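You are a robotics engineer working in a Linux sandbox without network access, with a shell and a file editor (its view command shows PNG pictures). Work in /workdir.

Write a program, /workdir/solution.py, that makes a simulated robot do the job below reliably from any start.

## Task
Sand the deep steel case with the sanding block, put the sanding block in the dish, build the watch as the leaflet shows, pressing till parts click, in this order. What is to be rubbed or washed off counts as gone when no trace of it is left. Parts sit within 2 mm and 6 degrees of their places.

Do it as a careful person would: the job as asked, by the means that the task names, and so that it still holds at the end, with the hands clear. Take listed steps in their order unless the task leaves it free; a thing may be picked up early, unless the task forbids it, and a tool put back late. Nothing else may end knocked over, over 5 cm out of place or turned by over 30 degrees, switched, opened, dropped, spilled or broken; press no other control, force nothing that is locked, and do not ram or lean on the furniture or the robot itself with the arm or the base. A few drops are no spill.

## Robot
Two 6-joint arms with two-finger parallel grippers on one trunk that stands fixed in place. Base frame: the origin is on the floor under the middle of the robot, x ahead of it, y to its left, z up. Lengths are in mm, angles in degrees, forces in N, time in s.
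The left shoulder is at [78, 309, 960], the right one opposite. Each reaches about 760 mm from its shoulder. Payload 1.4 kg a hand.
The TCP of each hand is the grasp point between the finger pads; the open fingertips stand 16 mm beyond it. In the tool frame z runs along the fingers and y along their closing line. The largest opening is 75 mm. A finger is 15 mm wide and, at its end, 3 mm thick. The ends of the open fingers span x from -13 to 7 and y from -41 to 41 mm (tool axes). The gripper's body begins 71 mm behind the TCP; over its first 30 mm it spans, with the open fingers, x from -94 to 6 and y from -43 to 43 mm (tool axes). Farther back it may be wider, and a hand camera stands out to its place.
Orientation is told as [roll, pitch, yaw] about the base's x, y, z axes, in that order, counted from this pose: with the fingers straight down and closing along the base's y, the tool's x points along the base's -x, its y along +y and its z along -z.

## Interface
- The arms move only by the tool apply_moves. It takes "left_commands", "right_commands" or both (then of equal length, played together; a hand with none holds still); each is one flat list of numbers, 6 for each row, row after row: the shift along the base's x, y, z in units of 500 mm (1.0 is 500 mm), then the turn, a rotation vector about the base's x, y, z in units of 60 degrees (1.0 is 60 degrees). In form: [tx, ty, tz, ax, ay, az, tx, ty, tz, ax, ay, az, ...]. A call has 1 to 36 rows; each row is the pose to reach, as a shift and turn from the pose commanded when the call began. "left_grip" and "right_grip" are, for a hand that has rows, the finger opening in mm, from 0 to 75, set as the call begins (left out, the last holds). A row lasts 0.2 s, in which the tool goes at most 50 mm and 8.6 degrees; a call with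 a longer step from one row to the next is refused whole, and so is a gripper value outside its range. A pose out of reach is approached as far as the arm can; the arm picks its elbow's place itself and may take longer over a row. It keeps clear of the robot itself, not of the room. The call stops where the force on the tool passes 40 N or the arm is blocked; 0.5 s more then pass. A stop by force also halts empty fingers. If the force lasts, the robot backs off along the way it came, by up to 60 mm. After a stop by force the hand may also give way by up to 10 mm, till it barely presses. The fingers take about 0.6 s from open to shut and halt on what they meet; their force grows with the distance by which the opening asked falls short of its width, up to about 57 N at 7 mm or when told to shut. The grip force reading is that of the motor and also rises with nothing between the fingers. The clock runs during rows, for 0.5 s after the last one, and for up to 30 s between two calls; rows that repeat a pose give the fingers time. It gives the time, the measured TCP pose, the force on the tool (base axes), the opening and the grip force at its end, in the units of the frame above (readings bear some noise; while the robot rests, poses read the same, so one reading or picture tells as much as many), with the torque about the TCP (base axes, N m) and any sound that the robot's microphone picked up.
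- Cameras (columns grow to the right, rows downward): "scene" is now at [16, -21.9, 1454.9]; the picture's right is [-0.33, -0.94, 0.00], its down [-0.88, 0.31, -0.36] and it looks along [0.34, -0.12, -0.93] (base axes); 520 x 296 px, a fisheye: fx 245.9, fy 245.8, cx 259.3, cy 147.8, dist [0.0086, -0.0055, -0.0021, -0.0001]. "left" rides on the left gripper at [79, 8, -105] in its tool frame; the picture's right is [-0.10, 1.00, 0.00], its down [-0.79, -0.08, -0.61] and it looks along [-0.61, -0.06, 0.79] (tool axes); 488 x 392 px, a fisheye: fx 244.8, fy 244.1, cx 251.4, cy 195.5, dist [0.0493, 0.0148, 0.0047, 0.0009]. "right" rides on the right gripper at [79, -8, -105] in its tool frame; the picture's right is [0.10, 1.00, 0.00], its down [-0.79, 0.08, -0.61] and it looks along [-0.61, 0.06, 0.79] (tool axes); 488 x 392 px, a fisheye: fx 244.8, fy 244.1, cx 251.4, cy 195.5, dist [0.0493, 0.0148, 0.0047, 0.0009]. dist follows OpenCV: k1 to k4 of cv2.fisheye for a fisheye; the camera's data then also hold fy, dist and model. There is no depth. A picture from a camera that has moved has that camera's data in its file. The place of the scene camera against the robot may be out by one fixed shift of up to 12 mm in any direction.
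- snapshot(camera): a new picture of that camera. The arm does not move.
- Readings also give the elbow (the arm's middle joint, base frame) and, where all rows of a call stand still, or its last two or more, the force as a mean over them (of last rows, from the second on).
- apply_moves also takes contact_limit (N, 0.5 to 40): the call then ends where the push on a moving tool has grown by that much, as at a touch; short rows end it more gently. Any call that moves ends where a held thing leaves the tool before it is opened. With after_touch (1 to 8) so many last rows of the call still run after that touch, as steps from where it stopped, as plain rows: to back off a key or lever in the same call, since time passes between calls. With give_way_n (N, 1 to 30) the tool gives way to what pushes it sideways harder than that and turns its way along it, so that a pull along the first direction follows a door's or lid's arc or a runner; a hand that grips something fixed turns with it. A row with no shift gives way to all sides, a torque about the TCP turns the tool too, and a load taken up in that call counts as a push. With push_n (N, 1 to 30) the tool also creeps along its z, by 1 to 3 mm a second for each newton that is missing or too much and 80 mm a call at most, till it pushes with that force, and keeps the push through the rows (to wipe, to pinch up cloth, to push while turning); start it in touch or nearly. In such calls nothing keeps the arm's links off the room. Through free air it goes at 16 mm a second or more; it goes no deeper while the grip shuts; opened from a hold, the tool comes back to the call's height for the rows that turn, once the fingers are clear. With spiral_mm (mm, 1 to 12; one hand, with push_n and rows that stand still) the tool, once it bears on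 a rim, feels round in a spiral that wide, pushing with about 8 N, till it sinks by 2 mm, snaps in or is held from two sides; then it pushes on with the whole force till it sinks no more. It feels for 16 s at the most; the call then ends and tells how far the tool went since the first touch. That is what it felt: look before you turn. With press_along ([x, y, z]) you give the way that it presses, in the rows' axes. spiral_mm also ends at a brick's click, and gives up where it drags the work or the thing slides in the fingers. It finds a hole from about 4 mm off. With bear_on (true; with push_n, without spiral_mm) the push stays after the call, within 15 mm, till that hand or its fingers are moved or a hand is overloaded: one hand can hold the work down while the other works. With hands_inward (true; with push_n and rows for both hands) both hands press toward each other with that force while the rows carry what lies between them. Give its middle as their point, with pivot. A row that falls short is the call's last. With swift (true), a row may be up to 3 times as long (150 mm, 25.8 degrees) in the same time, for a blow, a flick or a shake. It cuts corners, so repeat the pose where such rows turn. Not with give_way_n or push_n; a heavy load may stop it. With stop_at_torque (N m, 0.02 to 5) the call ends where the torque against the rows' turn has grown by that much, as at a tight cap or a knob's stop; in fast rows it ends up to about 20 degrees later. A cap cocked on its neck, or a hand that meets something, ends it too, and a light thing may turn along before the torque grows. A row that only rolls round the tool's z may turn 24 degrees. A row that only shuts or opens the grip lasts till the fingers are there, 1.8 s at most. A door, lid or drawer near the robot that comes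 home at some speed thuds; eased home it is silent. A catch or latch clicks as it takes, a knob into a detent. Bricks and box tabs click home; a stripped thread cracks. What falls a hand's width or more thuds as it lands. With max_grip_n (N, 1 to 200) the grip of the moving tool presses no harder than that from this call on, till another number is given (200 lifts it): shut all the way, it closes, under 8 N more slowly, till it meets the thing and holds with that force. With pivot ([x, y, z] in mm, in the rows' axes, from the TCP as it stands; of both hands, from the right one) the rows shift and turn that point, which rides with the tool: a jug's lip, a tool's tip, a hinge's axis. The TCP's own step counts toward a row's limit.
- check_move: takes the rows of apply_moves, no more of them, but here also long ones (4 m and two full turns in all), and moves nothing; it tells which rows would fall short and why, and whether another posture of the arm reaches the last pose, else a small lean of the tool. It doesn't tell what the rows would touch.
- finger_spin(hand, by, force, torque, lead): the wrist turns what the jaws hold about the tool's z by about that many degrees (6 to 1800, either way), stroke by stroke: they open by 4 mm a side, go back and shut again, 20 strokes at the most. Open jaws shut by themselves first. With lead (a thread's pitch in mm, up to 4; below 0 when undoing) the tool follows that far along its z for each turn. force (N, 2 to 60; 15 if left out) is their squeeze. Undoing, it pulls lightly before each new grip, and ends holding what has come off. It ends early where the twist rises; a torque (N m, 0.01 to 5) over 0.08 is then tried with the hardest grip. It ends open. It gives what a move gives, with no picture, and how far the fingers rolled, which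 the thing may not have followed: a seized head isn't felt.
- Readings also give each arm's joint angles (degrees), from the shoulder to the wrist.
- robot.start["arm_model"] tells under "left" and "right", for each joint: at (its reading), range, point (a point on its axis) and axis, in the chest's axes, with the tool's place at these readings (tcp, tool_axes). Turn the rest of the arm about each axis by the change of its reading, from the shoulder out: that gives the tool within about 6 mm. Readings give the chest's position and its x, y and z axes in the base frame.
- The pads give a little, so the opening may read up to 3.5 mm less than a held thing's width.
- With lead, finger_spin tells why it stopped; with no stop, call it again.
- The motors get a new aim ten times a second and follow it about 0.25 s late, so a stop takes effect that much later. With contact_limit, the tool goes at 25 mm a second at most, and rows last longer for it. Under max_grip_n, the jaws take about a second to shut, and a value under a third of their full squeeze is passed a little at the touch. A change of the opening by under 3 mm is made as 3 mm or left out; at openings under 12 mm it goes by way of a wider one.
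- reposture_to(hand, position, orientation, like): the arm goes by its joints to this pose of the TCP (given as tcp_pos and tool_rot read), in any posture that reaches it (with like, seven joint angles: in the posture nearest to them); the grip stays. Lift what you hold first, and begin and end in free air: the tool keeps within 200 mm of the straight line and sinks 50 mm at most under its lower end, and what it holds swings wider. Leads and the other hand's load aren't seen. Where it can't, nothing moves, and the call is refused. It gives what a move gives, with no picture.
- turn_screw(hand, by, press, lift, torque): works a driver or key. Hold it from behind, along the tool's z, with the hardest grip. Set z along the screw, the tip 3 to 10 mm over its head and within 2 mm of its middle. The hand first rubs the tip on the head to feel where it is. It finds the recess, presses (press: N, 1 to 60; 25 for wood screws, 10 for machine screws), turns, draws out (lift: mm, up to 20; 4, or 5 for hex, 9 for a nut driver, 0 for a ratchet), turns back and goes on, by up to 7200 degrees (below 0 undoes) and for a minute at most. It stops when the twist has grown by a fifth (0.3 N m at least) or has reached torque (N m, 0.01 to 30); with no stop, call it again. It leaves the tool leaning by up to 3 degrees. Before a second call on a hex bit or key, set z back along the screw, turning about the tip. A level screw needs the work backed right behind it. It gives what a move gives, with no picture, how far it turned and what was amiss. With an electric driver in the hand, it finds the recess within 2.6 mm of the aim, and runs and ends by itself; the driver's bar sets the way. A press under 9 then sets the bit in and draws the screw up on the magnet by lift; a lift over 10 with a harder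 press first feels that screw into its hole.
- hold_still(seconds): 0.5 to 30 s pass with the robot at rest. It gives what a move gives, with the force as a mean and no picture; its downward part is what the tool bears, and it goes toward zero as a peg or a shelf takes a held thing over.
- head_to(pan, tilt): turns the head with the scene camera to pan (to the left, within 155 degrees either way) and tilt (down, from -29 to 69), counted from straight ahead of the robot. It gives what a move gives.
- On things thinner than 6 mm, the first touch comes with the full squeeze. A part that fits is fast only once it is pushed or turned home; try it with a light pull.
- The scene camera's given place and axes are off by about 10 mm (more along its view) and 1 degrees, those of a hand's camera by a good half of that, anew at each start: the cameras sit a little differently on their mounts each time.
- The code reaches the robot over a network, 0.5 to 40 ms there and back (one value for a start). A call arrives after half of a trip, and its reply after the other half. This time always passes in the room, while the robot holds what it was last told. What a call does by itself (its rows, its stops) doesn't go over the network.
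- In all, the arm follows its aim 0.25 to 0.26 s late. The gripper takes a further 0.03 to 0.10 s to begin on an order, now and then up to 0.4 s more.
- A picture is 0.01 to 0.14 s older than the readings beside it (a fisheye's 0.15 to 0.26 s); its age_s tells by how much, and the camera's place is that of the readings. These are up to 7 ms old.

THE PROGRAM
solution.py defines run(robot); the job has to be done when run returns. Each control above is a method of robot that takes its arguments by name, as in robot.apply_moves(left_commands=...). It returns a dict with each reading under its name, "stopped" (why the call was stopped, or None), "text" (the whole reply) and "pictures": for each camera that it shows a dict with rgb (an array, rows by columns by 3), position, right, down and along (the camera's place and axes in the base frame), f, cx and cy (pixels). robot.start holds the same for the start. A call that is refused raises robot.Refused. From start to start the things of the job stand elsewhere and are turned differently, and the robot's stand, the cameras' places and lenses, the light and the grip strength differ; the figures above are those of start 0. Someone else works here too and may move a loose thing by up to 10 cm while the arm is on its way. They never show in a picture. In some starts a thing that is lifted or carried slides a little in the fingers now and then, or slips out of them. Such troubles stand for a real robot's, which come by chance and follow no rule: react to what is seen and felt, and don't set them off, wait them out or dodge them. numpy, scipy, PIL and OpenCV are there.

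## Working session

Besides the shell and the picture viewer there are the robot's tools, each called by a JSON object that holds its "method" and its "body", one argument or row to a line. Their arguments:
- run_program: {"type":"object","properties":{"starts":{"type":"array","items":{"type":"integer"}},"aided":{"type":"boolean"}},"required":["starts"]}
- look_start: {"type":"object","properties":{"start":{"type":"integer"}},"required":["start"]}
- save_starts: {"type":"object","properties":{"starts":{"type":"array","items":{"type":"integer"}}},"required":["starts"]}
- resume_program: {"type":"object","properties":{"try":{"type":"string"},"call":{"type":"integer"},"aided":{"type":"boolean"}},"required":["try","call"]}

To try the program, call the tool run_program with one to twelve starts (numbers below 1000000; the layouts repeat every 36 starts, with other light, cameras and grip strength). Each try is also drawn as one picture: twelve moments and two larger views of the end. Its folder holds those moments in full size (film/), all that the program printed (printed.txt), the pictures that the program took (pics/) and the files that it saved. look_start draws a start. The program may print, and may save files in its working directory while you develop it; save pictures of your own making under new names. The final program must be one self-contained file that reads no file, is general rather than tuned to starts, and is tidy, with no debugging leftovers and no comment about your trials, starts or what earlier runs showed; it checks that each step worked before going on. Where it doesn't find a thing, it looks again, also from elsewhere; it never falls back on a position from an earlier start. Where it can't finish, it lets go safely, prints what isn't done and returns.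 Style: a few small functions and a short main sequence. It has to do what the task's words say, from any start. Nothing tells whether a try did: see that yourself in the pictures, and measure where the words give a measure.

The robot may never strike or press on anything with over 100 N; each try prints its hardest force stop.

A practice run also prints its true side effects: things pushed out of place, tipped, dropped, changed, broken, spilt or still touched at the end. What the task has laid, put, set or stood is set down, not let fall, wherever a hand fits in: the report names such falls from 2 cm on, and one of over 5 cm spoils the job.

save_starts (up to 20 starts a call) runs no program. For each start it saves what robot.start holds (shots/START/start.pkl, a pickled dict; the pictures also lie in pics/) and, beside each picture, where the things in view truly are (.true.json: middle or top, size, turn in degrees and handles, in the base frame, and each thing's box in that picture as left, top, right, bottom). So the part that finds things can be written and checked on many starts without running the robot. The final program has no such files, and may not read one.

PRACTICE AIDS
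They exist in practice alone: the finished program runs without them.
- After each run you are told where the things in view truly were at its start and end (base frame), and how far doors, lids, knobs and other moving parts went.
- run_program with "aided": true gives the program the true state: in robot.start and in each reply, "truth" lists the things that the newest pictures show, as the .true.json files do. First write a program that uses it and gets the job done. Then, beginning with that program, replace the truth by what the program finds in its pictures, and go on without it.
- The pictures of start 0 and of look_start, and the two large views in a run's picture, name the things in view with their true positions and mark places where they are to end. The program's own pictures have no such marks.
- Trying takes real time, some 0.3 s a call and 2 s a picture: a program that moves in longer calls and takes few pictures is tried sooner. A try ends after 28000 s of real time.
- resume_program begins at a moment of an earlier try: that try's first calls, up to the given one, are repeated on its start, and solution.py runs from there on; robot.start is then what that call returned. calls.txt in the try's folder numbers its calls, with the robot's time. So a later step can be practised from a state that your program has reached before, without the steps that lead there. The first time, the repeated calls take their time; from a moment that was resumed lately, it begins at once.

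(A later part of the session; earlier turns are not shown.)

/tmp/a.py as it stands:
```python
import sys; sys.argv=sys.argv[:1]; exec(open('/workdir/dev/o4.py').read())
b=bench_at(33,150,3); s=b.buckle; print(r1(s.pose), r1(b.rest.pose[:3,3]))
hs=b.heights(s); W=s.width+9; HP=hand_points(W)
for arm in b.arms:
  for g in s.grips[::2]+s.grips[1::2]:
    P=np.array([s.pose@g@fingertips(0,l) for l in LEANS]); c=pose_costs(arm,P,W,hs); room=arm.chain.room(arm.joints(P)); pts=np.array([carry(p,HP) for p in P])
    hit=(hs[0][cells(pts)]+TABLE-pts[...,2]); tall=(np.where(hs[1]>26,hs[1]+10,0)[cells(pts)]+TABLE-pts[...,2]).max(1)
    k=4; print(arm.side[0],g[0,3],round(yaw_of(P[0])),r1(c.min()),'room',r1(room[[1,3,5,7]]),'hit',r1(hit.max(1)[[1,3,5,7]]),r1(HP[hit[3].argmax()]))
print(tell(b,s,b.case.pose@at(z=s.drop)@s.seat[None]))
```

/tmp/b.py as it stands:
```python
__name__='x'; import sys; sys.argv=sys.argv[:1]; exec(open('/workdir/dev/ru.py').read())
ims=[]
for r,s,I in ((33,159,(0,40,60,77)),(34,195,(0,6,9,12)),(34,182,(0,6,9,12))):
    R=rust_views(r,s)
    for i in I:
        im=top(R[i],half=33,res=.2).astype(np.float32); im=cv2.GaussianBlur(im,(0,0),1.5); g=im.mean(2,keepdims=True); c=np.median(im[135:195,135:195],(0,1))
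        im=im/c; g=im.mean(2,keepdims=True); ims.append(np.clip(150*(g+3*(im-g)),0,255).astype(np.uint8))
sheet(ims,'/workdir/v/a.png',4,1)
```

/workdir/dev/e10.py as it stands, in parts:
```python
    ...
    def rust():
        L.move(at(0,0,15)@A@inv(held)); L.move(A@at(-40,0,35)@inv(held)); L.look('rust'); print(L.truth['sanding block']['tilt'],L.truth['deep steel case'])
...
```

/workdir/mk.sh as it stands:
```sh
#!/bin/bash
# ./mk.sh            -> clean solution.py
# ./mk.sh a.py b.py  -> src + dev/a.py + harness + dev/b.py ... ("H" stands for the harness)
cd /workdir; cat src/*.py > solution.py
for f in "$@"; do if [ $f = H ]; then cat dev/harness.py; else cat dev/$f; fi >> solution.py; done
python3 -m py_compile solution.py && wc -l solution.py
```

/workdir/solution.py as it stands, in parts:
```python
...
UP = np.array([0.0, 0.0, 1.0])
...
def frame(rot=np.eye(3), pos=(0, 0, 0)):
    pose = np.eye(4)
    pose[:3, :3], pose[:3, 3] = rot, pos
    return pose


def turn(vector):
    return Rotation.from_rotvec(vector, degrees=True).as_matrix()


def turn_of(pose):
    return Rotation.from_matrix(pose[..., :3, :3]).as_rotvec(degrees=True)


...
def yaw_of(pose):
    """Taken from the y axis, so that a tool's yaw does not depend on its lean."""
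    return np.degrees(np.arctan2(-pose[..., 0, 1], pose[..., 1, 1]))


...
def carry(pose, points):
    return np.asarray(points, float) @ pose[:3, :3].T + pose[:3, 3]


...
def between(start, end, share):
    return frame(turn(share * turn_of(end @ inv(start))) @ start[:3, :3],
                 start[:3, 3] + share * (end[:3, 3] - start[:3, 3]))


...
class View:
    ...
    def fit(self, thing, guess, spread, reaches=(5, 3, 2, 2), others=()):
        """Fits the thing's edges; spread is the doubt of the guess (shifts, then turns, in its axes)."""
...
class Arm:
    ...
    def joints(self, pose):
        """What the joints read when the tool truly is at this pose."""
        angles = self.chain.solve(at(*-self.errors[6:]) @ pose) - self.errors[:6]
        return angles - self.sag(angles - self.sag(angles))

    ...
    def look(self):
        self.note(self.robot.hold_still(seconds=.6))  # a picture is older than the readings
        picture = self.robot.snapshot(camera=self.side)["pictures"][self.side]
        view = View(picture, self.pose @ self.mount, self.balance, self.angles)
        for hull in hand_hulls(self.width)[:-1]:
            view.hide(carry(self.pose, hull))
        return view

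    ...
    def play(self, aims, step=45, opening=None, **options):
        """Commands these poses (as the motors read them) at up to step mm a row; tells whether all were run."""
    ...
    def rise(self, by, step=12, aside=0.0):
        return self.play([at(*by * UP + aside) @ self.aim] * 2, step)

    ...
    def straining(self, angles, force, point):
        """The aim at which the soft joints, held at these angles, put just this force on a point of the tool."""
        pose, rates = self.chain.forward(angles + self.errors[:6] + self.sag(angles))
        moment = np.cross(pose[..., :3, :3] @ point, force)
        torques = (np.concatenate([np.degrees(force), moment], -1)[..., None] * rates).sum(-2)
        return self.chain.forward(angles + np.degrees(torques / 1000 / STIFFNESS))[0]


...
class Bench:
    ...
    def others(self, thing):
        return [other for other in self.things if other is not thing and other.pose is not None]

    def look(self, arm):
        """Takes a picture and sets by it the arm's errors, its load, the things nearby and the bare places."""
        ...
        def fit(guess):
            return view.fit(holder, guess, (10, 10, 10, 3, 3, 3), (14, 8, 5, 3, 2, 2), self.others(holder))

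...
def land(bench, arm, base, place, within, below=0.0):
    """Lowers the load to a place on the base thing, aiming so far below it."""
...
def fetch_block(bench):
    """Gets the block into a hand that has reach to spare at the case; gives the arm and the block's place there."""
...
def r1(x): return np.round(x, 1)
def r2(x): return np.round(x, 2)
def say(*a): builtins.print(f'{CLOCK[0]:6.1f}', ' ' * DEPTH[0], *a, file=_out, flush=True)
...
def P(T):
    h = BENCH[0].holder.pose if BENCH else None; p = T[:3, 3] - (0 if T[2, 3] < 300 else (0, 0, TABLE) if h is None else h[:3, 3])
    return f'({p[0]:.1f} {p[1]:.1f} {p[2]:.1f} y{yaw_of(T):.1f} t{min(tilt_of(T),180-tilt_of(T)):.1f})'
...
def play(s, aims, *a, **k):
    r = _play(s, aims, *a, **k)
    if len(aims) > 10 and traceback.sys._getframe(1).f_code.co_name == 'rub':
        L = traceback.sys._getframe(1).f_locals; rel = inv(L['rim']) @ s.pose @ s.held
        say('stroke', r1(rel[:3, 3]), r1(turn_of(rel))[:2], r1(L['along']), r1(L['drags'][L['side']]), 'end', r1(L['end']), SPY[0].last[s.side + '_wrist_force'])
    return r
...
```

```bash
cd /workdir; V=1 ./st 37 249 204 226 182 | cut -c1-420 | head -70
```

```text
== 249
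-2,-13(4.8) -8,6(4.8) -1,-17(5.2) 1,29(5.9) 4,-22(5.2) -4,5(4.6) -0,-14(4.7) -5,4(5.8) 236.9 TEXT ['stopped in row 5 (right hand): the arm was blocked (hand on something outside); the commanded pose is now the measured one'] [1.2, 2.6, -
1,50(5.0) 238.7 PRINT the right arm was stopped while it sanded
-4,-18(4.8) -6,16(4.8) -0,-20(4.7) 4,9(4.9) 276.8 TEXT ['stopped in row 11 (right hand): the force on the tool passed its limit at 40 N (the readings are from after the stop); the commanded pose
7,22(4.4) 279.5 PRINT the right arm was stopped while it sanded
-0,-8(4.8) -6,0(4.8) -3,-11(5.6) 319.9 TEXT ['stopped in row 36 (right hand): the arm was blocked; the commanded pose is now the measured one'] [3.7, 4.2, 0.8] width 24.1
3,52(6.5) 322.6 PRINT the right arm was stopped while it sanded
3,-8(4.8) -2,-0(4.8) 4,-8(5.7) -2,5(6.5) 5,7(6.6) 386.7 TEXT ['stopped in row 36 (right hand): the arm was blocked; the commanded pose is now the measured one'] [2.7, 3.7, 0.9] width 24.1
3,14(7.7) 389.1 PRINT the right arm was stopped while it sanded
3,-8(4.8) -2,-1(4.8) 4,-9(5.7) -2,-0(6.6) 4,-9(6.5) 451.7 TEXT ['stopped in row 36 (right hand): the arm was blocked; the commanded pose is now the measured one'] [1.9, 2.7, 0.6] width 24.1
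3,-3(8.0) 454.2 PRINT the right arm was stopped while it sanded
3,-4(4.8) -1,-1(4.8) 3,-9(6.1) -2,0(6.6) 509.2 TEXT ['stopped in row 9 (right hand): the arm was blocked; the commanded pose is now the measured one'] [1.3, 1.4, -0.3] width 24.1
3,-2(6.9) 511.9 PRINT the right arm was stopped while it sanded
3,-5(4.8) -2,-1(4.8) 4,-9(6.0) 553.8 TEXT ['stopped in row 36 (right hand): the arm was blocked; the commanded pose is now the measured one'] [1.7, 2.0, -0.7] width 24.1
3,2(6.6) 556.6 PRINT the right arm was stopped while it sanded
556.6 PRINT 7 tries have failed; not done: sanding the case, putting the block in the dish, fitting the ring, fitting the dial, fitting the glass, fit
== 204
4,-16(4.8) 3,4(4.8) 4,-9(4.9) -8,19(6.1) -7,-19(5.7) -2,20(5.9) -4,-12(5.5) -4,9(5.7) -4,-12(6.0) 4,36(6.5) -10,-51(6.5) -9,-35(4.7) 255.1 RUST [5 107 76 -62] tip [-0.7 -0.2 10.1]
-18,-30(4.8) -17,-12(4.8) -15,-22(3.5) -15,-9(7.7) -15,-22(3.1) -15,-8(8.0) -15,-26(2.6) -16,-9(8.0) -16,-26(2.0) -16,-9(8.0) -15,-21(2.0) 345.7 PRINT the case has left its holder; not done: sanding the case, putting the block in the dish, fitting the ring, fitting the dial, fitting the g
== 226
-5,-14(4.8) -6,2(4.8) -7,-16(5.1) 7,19(6.3) -0,-17(5.2) -2,20(6.1) 5,-21(5.2) -0,24(5.7) 8,-17(4.9) -3,14(5.1) -7,-12(4.9) -3,8(5.4) 259.4 RUST [19 59 8 29] tip [-0.2 0.5 7.1]
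-6,-16(4.8) -5,1(4.8) 6,-11(4.9) -3,31(6.4) -2,-20(5.5) -1,12(5.0) 7,-10(5.1) 7,15(5.5) 0,-23(5.8) -9,22(5.7) -8,-17(5.2) -3,6(5.2) 358.2 RUST [3 32 5 9] tip [-2.2 0.8 4.9]
-5,-15(4.8) -7,6(4.8) -2,-18(5.0) 0,19(5.9) -0,-15(4.9) 0,23(5.7) 8,-9(5.2) 9,7(5.1) 7,-9(6.0) 7,5(6.1) 5,-8(6.8) 452.1 RUST [3 50 2 0] tip [-4.6 0.6 3.1]
-6,-17(4.8) -4,-2(4.8) 4,-18(4.8) 8,-2(6.7) 6,-17(4.7) 6,-1(8.0) 2,-19(4.7) 6,35(8.0) 3,1(4.5) -9,-0(6.2) -9,-27(6.3) 548.0 RUST [5 36 1 2] tip [-5.6 0.7 2.9]
-5,-13(4.8) -5,4(4.8) -6,-15(5.2) 5,22(6.1) -2,-20(5.4) 2,16(5.6) -0,-18(5.0) 2,18(5.6) 7,-20(4.9) 1,20(5.5) -8,-13(4.6) -5,8(5.2) 696.0 RUST [5 21 3 5] tip [-1 0.5 6.9]
-5,-15(4.8) -4,4(4.8) -6,-14(5.0) 9,24(6.1) 3,-19(5.3) -1,17(5.4) -2,-21(5.1) 6,15(5.4) 6,-8(4.8) 2,19(5.6) -9,-16(5.7) -7,7(5.4) -7,-15(5.7) 800.9 RUST [4 29 2 8] tip [-2.3 1 4.5]
-4,-8(4.8) -8,10(4.8) 0,-13(5.7) -10,9(5.5) -0,-34(6.1) -8,28(6.3) -0,-7(4.4) 865.9 TEXT ['stopped in row 21 (right hand): the force on the tool passed its limit at 40 N (the readings are from after the stop); the commanded pose
1,-12(5.2) 867.9 PRINT the right arm was stopped while it sanded
-2,-9(4.8) -10,7(4.8) -1,-13(5.6) -8,5(5.8) 2,-37(6.0) -7,19(7.0) -1,-3(4.0) 0,0(6.8) 10,1(5.4) 9,30(8.0) 12,1(7.2) 6,18(6.7) 980.8 RUST [2 -8 1 -2] tip [-2.5 0.5 2.5]
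-6,-12(4.8) -7,1(4.8) -8,-16(5.4) -4,18(6.4) -1,-18(5.4) 2,18(6.3) 12,-16(5.3) 3,15(6.2) == 182
-3,-16(4.8) -8,2(4.8) -0,-11(4.9) 5,26(6.3) 9,-21(5.5) 1,4(5.4) -4,-17(5.1) -5,29(6.7) 3,-22(5.1) -7,5(5.5) -5,-15(4.6) -12,47(6.7) 259.2 RUST [18 17 9 18] tip [-2.3 -0.3 10.7]
2,-7(4.8) 2,12(4.8) -2,-19(5.8) -4,20(5.3) -0,-25(5.6) 1,21(5.0) -5,-4(4.8) -7,10(4.5) -5,-16(6.1) -3,21(5.3) 3,-36(6.2) 2,25(4.9) 362.9 RUST [18 3 4 2] tip [-5.1 -0.6 7.7]
-4,-11(4.8) -3,7(4.8) -2,-10(5.4) -4,9(5.8) -3,-10(6.1) -1,11(6.6) -0,-9(6.7) -6,16(7.2) -5,-14(7.5) -6,16(7.3) -4,-12(7.8) -6,19(7.4) -4,-13(8.0) 494.2 RUST [21 13 1 -1] tip [-5.3 -0.4 7.5]
-4,-10(4.8) -4,10(4.8) -4,-10(5.5) -2,6(5.5) -4,-12(6.2) -2,11(6.6) -4,-11(6.7) -5,16(7.2) -4,-11(7.3) -5,19(7.3) -4,-12(7.8) 609.8 RUST [13 6 2 6] tip [-5.2 -0.5 7.4]
-3,-5(4.8) -1,10(4.8) -2,-4(6.0) -0,10(5.5) -1,-4(7.3) -0,11(6.1) -1,-4(8.0) -2,26(6.7) -1,-4(8.0) -2,19(5.8) -2,-4(8.0) -2,20(5.5) 746.5 RUST [9 7 2 4] tip [-5.3 -0.4 6.8]
-1,-13(4.8) -0,3(4.8) -0,-13(5.2) 0,4(6.2) -1,-18(5.6) 0,4(7.5) 1,-11(5.5) 810.0 TEXT ['stopped in row 25 (left hand): the arm was blocked (hand on something outside); the commanded pose is now the measured one'] [-2.5, 1.8, 
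5,-7(8.0) 811.9 PRINT the left arm was stopped while it sanded
-2,-12(4.8) -2,2(4.8) -2,-13(5.3) -2,3(6.3) -2,-13(5.7) -1,4(7.7) -1,-14(6.1) -2,4(8.0) -2,-15(6.4) 887.5 TEXT ['stopped in row 5 (left hand): the arm was blocked (hand on something outside); the commanded pose is now the measured one'] [-0.3, 0.3, 0
4,-9(8.0) 889.1 PRINT the left arm was stopped while it sanded
-1,-5(4.8) -1,9(4.8) -1,-5(6.0) -1,10(5.6) -1,-6(7.2) -1,10(6.3) -1,-6(8.0) -2,24(7.0) -0,-6(8.0) -3,24(6.3) -1,-6(8.0) -3,24(5.6) 994.0 RUST [-7 6 2 3] tip [-5.1 -0.3 6.1]
```

```bash
cd /workdir
cat > dev/x6.py <<'E'

def probe(bench, arm, rim, tag):
    v = arm.look(); h = bench.holder
    seen = v.fit(h, h.pose, (10, 10, 10, 3, 3, 3), (14, 8, 5, 3, 2, 2), bench.others(h))
    rel = inv(rim) @ arm.pose @ arm.held; true = inv(rim) @ h.pose @ inv(seen.pose) @ arm.pose @ arm.held
    c = SPY[0].seen.get('deep steel case', {}); b = SPY[0].seen.get('sanding block', {})
    say('PROBE', tag, 'read', r1(rel[:3, 3]), r1(turn_of(rel))[:2], 'true', r1(true[:3, 3]), r1(turn_of(true))[:2], 'q', r2(seen.quality), 'tilts', b.get('tilt'), c.get('tilt'), 'Fz', SPY[0].last[arm.side + '_wrist_force'][2])


def rub(bench, arm, rim, force, drag, reach, roll, end):
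    def aim(side):
        pose = zero @ frame(turn([roll * side, 4 * end, 0]), (3 * end, reach * side, 0)) @ inv(arm.held)
        return arm.straining(arm.joints(pose), rim[:3, :3] @ [0, side * drag, -force], carry(arm.held, (16 * end, -16 * side, 0)))

    sole, touch = arm.held[:3, 3], arm.aim
    say('PROBE', force, drag, reach, roll, end, arm.side, P(arm.pose), 'block yaw', r1(yaw_of(rim)))
    probe(bench, arm, rim, 'touch')
    arm.play([arm.straining(arm.angles, -force * UP, sole)] * 2, 12)
    probe(bench, arm, rim, 'load')
    zero = frame(rim[:3, :3], carry(arm.pose, sole))
    arm.play([aim(-1)] * 2, 20)
    for side in (1, -1):
        start = arm.aim
        for share in (.3, .5, .65, .8, .9, 1):
            arm.play([between(start, aim(side), share)], 20)
            probe(bench, arm, rim, f'{side} {share}')
    arm.play([aim(0)] * 2, 12) and arm.play([touch], 12)
    arm.rise(20)


def sand(bench):
    for setting in ((12, 5.3, 14, 5.5, .7), (6, 3, 15, 5.5, .7), (6, 3, 15, 5.5, -.7)):
        arm, place = fetch_block(bench)
        land(bench, arm, bench.case, place, (2, 2, 4), 1.5)
        rub(bench, arm, bench.case.pose @ place, *setting)
E
./mk.sh x6.py H; echo 'LAST_STEP=3; CLOCK_LIMIT=500' >> solution.py
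```

```text
1760 solution.py
```

```bash
cd /workdir && ls && wc -l src/*.py solution.py && cat x6.py && tail -5 solution.py && cat mk.sh
```

```text
__pycache__
dev
ev
lg
mk.sh
pics
rs
runs
shots
solution.py
src
st
start0
tools
v
    94 src/10_geometry.py
   107 src/20_shapes.py
   100 src/25_things.py
   166 src/30_view.py
   119 src/35_search.py
   247 src/40_arm.py
   166 src/50_bench.py
   104 src/60_plan.py
   204 src/70_handle.py
   240 src/80_job.py
  1761 solution.py
  3308 totalcat: x6.py: No such file or directory
```

```bash
cd /workdir && cat src/80_job.py
```

```text
# ------------------------------------------------------------------ the job

def turns(place, step=30):
    return np.array([place @ at(yaw=yaw) for yaw in range(0, 360, step)])


ON_RIM, IN_DISH = turns(at(z=RIM)), turns(at(z=DISH_FLOOR))
FLOOR_MAP = np.dstack([*np.mgrid[-18:18:.5, -18:18:.5], np.full((72, 72), FLOOR)])
QUARTERS = np.array([[*polar(1, angle), 0] for angle in (45, -45, -135, 135)])


def watch_case(bench, sides=(1, -1)):
    """Measures how the case is turned in the holder, from one of these ends of it; gives the view."""
    place = bench.case.pose[:3, 3]
    view = look_at(bench, place, [(x, side * y, 165) for x, y in ALONG_LUGS for side in sides])
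    bench.case.pose = turned_to_lugs(view, bench.case, at(*place, yaw_of(bench.holder.pose)))
    bench.locate_case(view)
    return view


def rust_map(bench):
    """A picture of the case's floor in which small dark brown marks stand out."""
    def blurred(width):
        return cv2.GaussianBlur(brown * shown, (0, 0), width) / (cv2.GaussianBlur(shown, (0, 0), width) + 1e-6)

    view = watch_case(bench)
    pixels, eye = view.project(carry(bench.case.pose, FLOOR_MAP)), carry(inv(bench.case.pose), view.pose[:3, 3])
    at_rim = FLOOR_MAP + eye * (RIM - FLOOR) / eye[2]
    shown = 1.0 * (view.shows(pixels) & (norm(np.array([FLOOR_MAP, at_rim])[..., :2], axis=3).max(0) < 16))
    if (shown * view.sample(pixels, view.materials["yellow"])).sum() > .7 * shown.sum():
        raise Defeat("the case has left its holder")
    brown = np.log(view.sample(pixels).clip(1)) @ (1, .5, -2)
    return shown * (blurred(1.2) - blurred(4))


def rust_left(first, now):
    """The share of the first map's marks that the other still shows, in each quarter of the floor."""
    overlap = fftconvolve(np.pad(now, 2), first[::-1, ::-1], "valid")
    now = np.roll(now, np.subtract(2, np.unravel_index(overlap.argmax(), overlap.shape)), (0, 1))
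    quarters = [((FLOOR_MAP - (2, 0, 0)) * way > .7)[..., :2].all(2) for way in QUARTERS]
    return np.array([(now * first)[quarter].sum() / ((first ** 2)[quarter].sum() + 1e-6) for quarter in quarters])


def rub(arm, rim, ends, force=12.0, reach=17.0):
    """Strokes the block across the rim, for each of the ends (-1 to 1) tipped that much toward that end of it.

    Its leading edge is raised so as not to catch in the case. The soft arm drags it by a sideways force,
    which is corrected by where the strokes end.
    """
    def aim(side, end):
        pose = rim @ frame(turn([5.5 * side, 4 * end, 0]), (3 * end, reach * side, 0)) @ inv(arm.held)
        push = rim[:3, :3] @ [along, side * drags[side], -force]
        return arm.straining(arm.joints(pose), push, carry(arm.held, (16 * end, -16 * side, 0)))

    sole, touch = arm.held[:3, 3], arm.aim
    along, drags, side = 0.0, {1: .4 * force, -1: .4 * force, 0: 0}, 1
    free = arm.play([arm.straining(arm.angles, -force * UP, sole)] * 2, 12)
    rim = frame(rim[:3, :3], carry(arm.pose, sole))
    for end in ends:
        aims = [arm.aim]
        for _ in range(5):
            side = -side
            aims += [between(aims[-1], aim(side, end), share) for share in (.25, .5, .75, 1, 1)]
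        free = free and arm.play(aims[1:], 48)
        x, y, _ = carry(inv(rim) @ arm.pose, sole)
        along = np.clip(along + .08 * (3 * end - x), -2, 2)
        drags[side] = np.clip(drags[side] + .1 * (reach - side * y), 2, 8)
    free = free and arm.play([aim(0, 0)] * 2, 12) and arm.play([touch], 12)
    arm.rise(20)
    arm.insist(free, arm.pose, "was stopped while it sanded")


def fetch_block(bench):
    """Gets the block into a hand that has reach to spare at the case; gives the arm and the block's place there."""
    arm = bench.holding(bench.block)
    if arm and carry(inv(arm.held), TIP)[2] < 3:  # it has slid so far that the fingers would touch the case
        lay_down(bench, bench.block)
    arm, place = fetch(bench, bench.block, bench.case, at(x=22) @ ON_RIM, then=bench.dish.pose @ IN_DISH)
    return arm, at(x=-22) @ place


def sand_once(bench, left):
    """Sands all quarters of the case, and those the longest in which most rust is left."""
    arm, place = fetch_block(bench)
    land(bench, arm, bench.case, place, (2, 2, 4), 1.5)
    shares = left.clip(0, 1) + .3
    rub(arm, bench.case.pose @ place, np.repeat(QUARTERS @ place[:3, 0], np.round(12 * shares / shares.sum()).astype(int)))


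def sand(bench):
    """Sands till next to no rust has shown for three rounds, for its last traces are too faint for the camera."""
    persist(fetch_block, bench)
    first, left, clean = persist(rust_map, bench), np.ones(len(QUARTERS)), 0
    for _ in range(12):
        persist(sand_once, bench, left)
        left = rust_left(first, persist(rust_map, bench))
        clean += left.max() < .17
        if clean == 3:
            return
    if left.max() > .35:
        raise Defeat("the rust does not come off")


def clear_dish(bench):
    """Lays a strap that is in the way on the bare table."""
    for strap in (bench.buckle, bench.tail):
        if strap.pose is None or bench.dish.pose is None:
            continue
        points = carry(inv(bench.dish.pose) @ strap.pose, strap.edges[:, :3])
        if bench.holding(strap) or (norm(points[:, :2], axis=1) < 36).any():
            lay_down(bench, strap)


def block_in_dish(bench):
    view = look_at(bench, bench.dish.middle)
    return bench.detect([view], bench.block) and apart(bench.block.pose, bench.dish.pose) < 20


def put_block_away(bench):
    if bench.dish.pose is None:
        search(bench, bench.dish)
    if bench.holding(bench.block) or not block_in_dish(bench):
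        arm, place = fetch(bench, bench.block, bench.dish, IN_DISH)
        land(bench, arm, bench.dish, place, 3.5, 4)
        let_go(arm)
        if not block_in_dish(bench):
            raise Trouble("the block is not in the dish")


def lay_on_case(bench, part, places, within, extra=0.0):
    """Lets a part go just over one of these places on the case."""
    arm, place = fetch(bench, part, bench.case, at(z=part.drop) @ places, extra)
    land(bench, arm, bench.case, place, within)
    let_go(arm)
    part.pose = bench.case.pose @ at(z=-part.drop) @ place
    return bench.look(arm)


def drop_in(bench, part, places):
    """The ring and the dial lie loose on the floor of the case."""
    view = lay_on_case(bench, part, places, (.9, .9, 2.5))
    for eye in CLOSE_UP + [None]:
        if part in view.things and bench.seated(part, part.pose):
            return bench.fitted(part)
        view = look_at(bench, part.middle, [eye] if eye else OVERVIEW)
    search(bench, part, anew=True)
    raise Trouble(f"the {part.name} is not in its seat")


def fit_dial(bench):
    watch_case(bench)
    drop_in(bench, bench.dial, bench.dial.seat[None])


def at_seat(bench, part):
    return part.pose is not None and not bench.holding(part) and apart(part.pose, bench.case.pose @ part.seat) < 8


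def click_in(bench, part, pad_sets, opening):
    """Presses a part that lies at its seat till it clicks; tells whether it did, else notes where it lies."""
    for pads in pad_sets:
        if not bench.clicks and at_seat(bench, part):
            press(bench, part, pads, opening)
    if not bench.clicks:
        bench.detect([look_at(bench, bench.case.middle)], part)
        return False
    bench.fitted(part)
    return True


def fit_cover(bench, part, height, opening):
    """The glass and the bezel are not gripped again on the case, which would lift it, but nudged to its middle."""
    if not at_seat(bench, part):
        lay_on_case(bench, part, turns(part.seat), (.8, .8, 1.6))
    if not click_in(bench, part, [turns(at(z=height), 15)], opening):
        for yaws in (range(-60, -29, 15), range(30, 61, 15)):
            if at_seat(bench, part):
                pinch(bench, part, yaws)
        raise Trouble(f"the {part.name} did not click")


def straighten(bench, side):
    """Turns the case by its bezel till the lugs at this end point along the bar that is to bear the strap."""
    for _ in range(4):
        watch_case(bench, [side])
        askew = yaw_of(inv(bench.holder.pose) @ bench.case.pose)
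        if abs(askew) < 2.7 or any(arm.load for arm in bench.arms):
            return
        pinch(bench, bench.bezel, range(0, 360, 15), -askew)


def strap_pads(rise):
    """One fingertip goes on the strap; the other, higher by rise, goes on the glass and keeps the case from tipping."""
    slope = frame(turn([0, np.degrees(np.arcsin(rise / 40.6)), 0]))
    return [at(9, 0, 5.3, swing) @ slope @ at(-20.3, yaw=yaw) for swing in range(-12, 13, 6) for yaw in (90, -90)]


def fit_strap(bench, strap):
    straighten(bench, np.sign(strap.seat[1, 3]))
    rolls = np.array([0, 7, -7, 14, -14])
    if not bench.clicks:
        places = strap.seat @ np.array([frame(turn([roll, 0, 0])) for roll in rolls])
        lay_on_case(bench, strap, places, (.45, 1, 2.5), abs(rolls) / 2)
    if not click_in(bench, strap, [strap_pads(11), strap_pads(12.5)], 38):
        raise Trouble(f"the {strap.name} did not click")


def finish(bench, arm):
    """Sets down what the hand still holds and takes it away."""
    if arm.load:
        lay_down(bench, arm.load)
    arm.park()


def run(robot):
    bench = Bench(robot)
    steps = [("finding the things", survey),
             ("clearing the dish", clear_dish),
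             ("sanding the case", sand),
             ("putting the block in the dish", put_block_away),
             ("fitting the ring", drop_in, bench.ring, turns(bench.ring.seat)),
             ("fitting the dial", fit_dial),
             ("fitting the glass", fit_cover, bench.glass, 5, 8),
             ("fitting the bezel", fit_cover, bench.bezel, 6.8, 39),
             ("fitting the buckle strap", fit_strap, bench.buckle),
             ("fitting the tail strap", fit_strap, bench.tail),
             ("making sure that the block is still in the dish", put_block_away)]
    for number, (_, step, *arguments) in enumerate(steps):
        try:
            persist(step, bench, *arguments)
        except (Defeat, robot.Refused) as failure:
            print(f"{failure}; not done: {', '.join(name for name, *_ in steps[number:])}")
            break
    for arm in bench.arms:
        try:
            persist(finish, bench, arm, tries=3)
        except (Defeat, robot.Refused) as failure:
            print(f"{failure}; not done: taking the {arm.side} hand away")
```

```bash
cd /workdir && cat mk.sh; ls dev tools; cat dev/x6.py; tail -5 solution.py
```

```text
#!/bin/bash
# ./mk.sh            -> clean solution.py
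# ./mk.sh a.py b.py  -> src + dev/a.py + harness + dev/b.py ... ("H" stands for the harness)
cd /workdir; cat src/*.py > solution.py
for f in "$@"; do if [ $f = H ]; then cat dev/harness.py; else cat dev/$f; fi >> solution.py; done
python3 -m py_compile solution.py && wc -l solution.py
dev:
an1.py
an2.py
arm0.py
ba.py
ba2.py
ba4.pkl
board4.pkl
cal1.py
cal2.py
cal3.py
cal4.py
cal5.py
cam.py
caseviews.pkl
core0.py
core1.py
core2.py
cy0.py
cy1.py
e1.py
e10.py
e11.py
e12.py
e13.py
e2.py
e3.py
e4.py
e5.py
e6.py
e7.py
e8.py
e9.py
fing4.pkl
geom0.py
harness.py
holder4.pkl
kin.py
ld0.py
ld1.py
lib0.py
loadviews.pkl
m1.pkl
m1.py
m2.py
m3.py
nosand.py
o1.py
o2.py
o3.npy
o3.py
o4.py
ortho.py
p1.py
p2.py
p3.py
p4.py
p5.py
p6.py
p7.py
p8.py
p9.py
prof.py
pv.py
ru.py
ru2.py
ru3.py
ru4.py
ru5.py
ru6.py
rust.py
s1.py
s2.py
s3.py
s4.py
s5.py
s6.py
s7.py
s8.py
src_old1
strapviews.pkl
survey15.pkl
survey15b.pkl
survey15c.pkl
t1.py
t2.py
t3.py
t4.py
t5.py
t6.py
t7.py
t8.py
tie1.py
views24.pkl
vis.py
x1.py
x2.py
x3.py
x4.py
x5.py
x6.py
yaws.py

tools:
ed.py
env.py
lay.py
ld.py
new.py
orth.py
sheet.py
show.py

def probe(bench, arm, rim, tag):
    v = arm.look(); h = bench.holder
    seen = v.fit(h, h.pose, (10, 10, 10, 3, 3, 3), (14, 8, 5, 3, 2, 2), bench.others(h))
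    rel = inv(rim) @ arm.pose @ arm.held; true = inv(rim) @ h.pose @ inv(seen.pose) @ arm.pose @ arm.held
    c = SPY[0].seen.get('deep steel case', {}); b = SPY[0].seen.get('sanding block', {})
    say('PROBE', tag, 'read', r1(rel[:3, 3]), r1(turn_of(rel))[:2], 'true', r1(true[:3, 3]), r1(turn_of(true))[:2], 'q', r2(seen.quality), 'tilts', b.get('tilt'), c.get('tilt'), 'Fz', SPY[0].last[arm.side + '_wrist_force'][2])


def rub(bench, arm, rim, force, drag, reach, roll, end):
    def aim(side):
        pose = zero @ frame(turn([roll * side, 4 * end, 0]), (3 * end, reach * side, 0)) @ inv(arm.held)
        return arm.straining(arm.joints(pose), rim[:3, :3] @ [0, side * drag, -force], carry(arm.held, (16 * end, -16 * side, 0)))

    sole, touch = arm.held[:3, 3], arm.aim
    say('PROBE', force, drag, reach, roll, end, arm.side, P(arm.pose), 'block yaw', r1(yaw_of(rim)))
    probe(bench, arm, rim, 'touch')
    arm.play([arm.straining(arm.angles, -force * UP, sole)] * 2, 12)
    probe(bench, arm, rim, 'load')
    zero = frame(rim[:3, :3], carry(arm.pose, sole))
    arm.play([aim(-1)] * 2, 20)
    for side in (1, -1):
        start = arm.aim
        for share in (.3, .5, .65, .8, .9, 1):
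            arm.play([between(start, aim(side), share)], 20)
            probe(bench, arm, rim, f'{side} {share}')
    arm.play([aim(0)] * 2, 12) and arm.play([touch], 12)
    arm.rise(20)


def sand(bench):
    for setting in ((12, 5.3, 14, 5.5, .7), (6, 3, 15, 5.5, .7), (6, 3, 15, 5.5, -.7)):
        arm, place = fetch_block(bench)
        land(bench, arm, bench.case, place, (2, 2, 4), 1.5)
        rub(bench, arm, bench.case.pose @ place, *setting)
    finally:
        say('END cpu', time.process_time() - t)
        say('MAXRSS MB', resource.getrusage(resource.RUSAGE_SELF).ru_maxrss // 1024)
        pickle.dump(LOG, open('log.pkl', 'wb')); pickle.dump(STATES, open('states.pkl', 'wb'))
LAST_STEP=3; CLOCK_LIMIT=500
```

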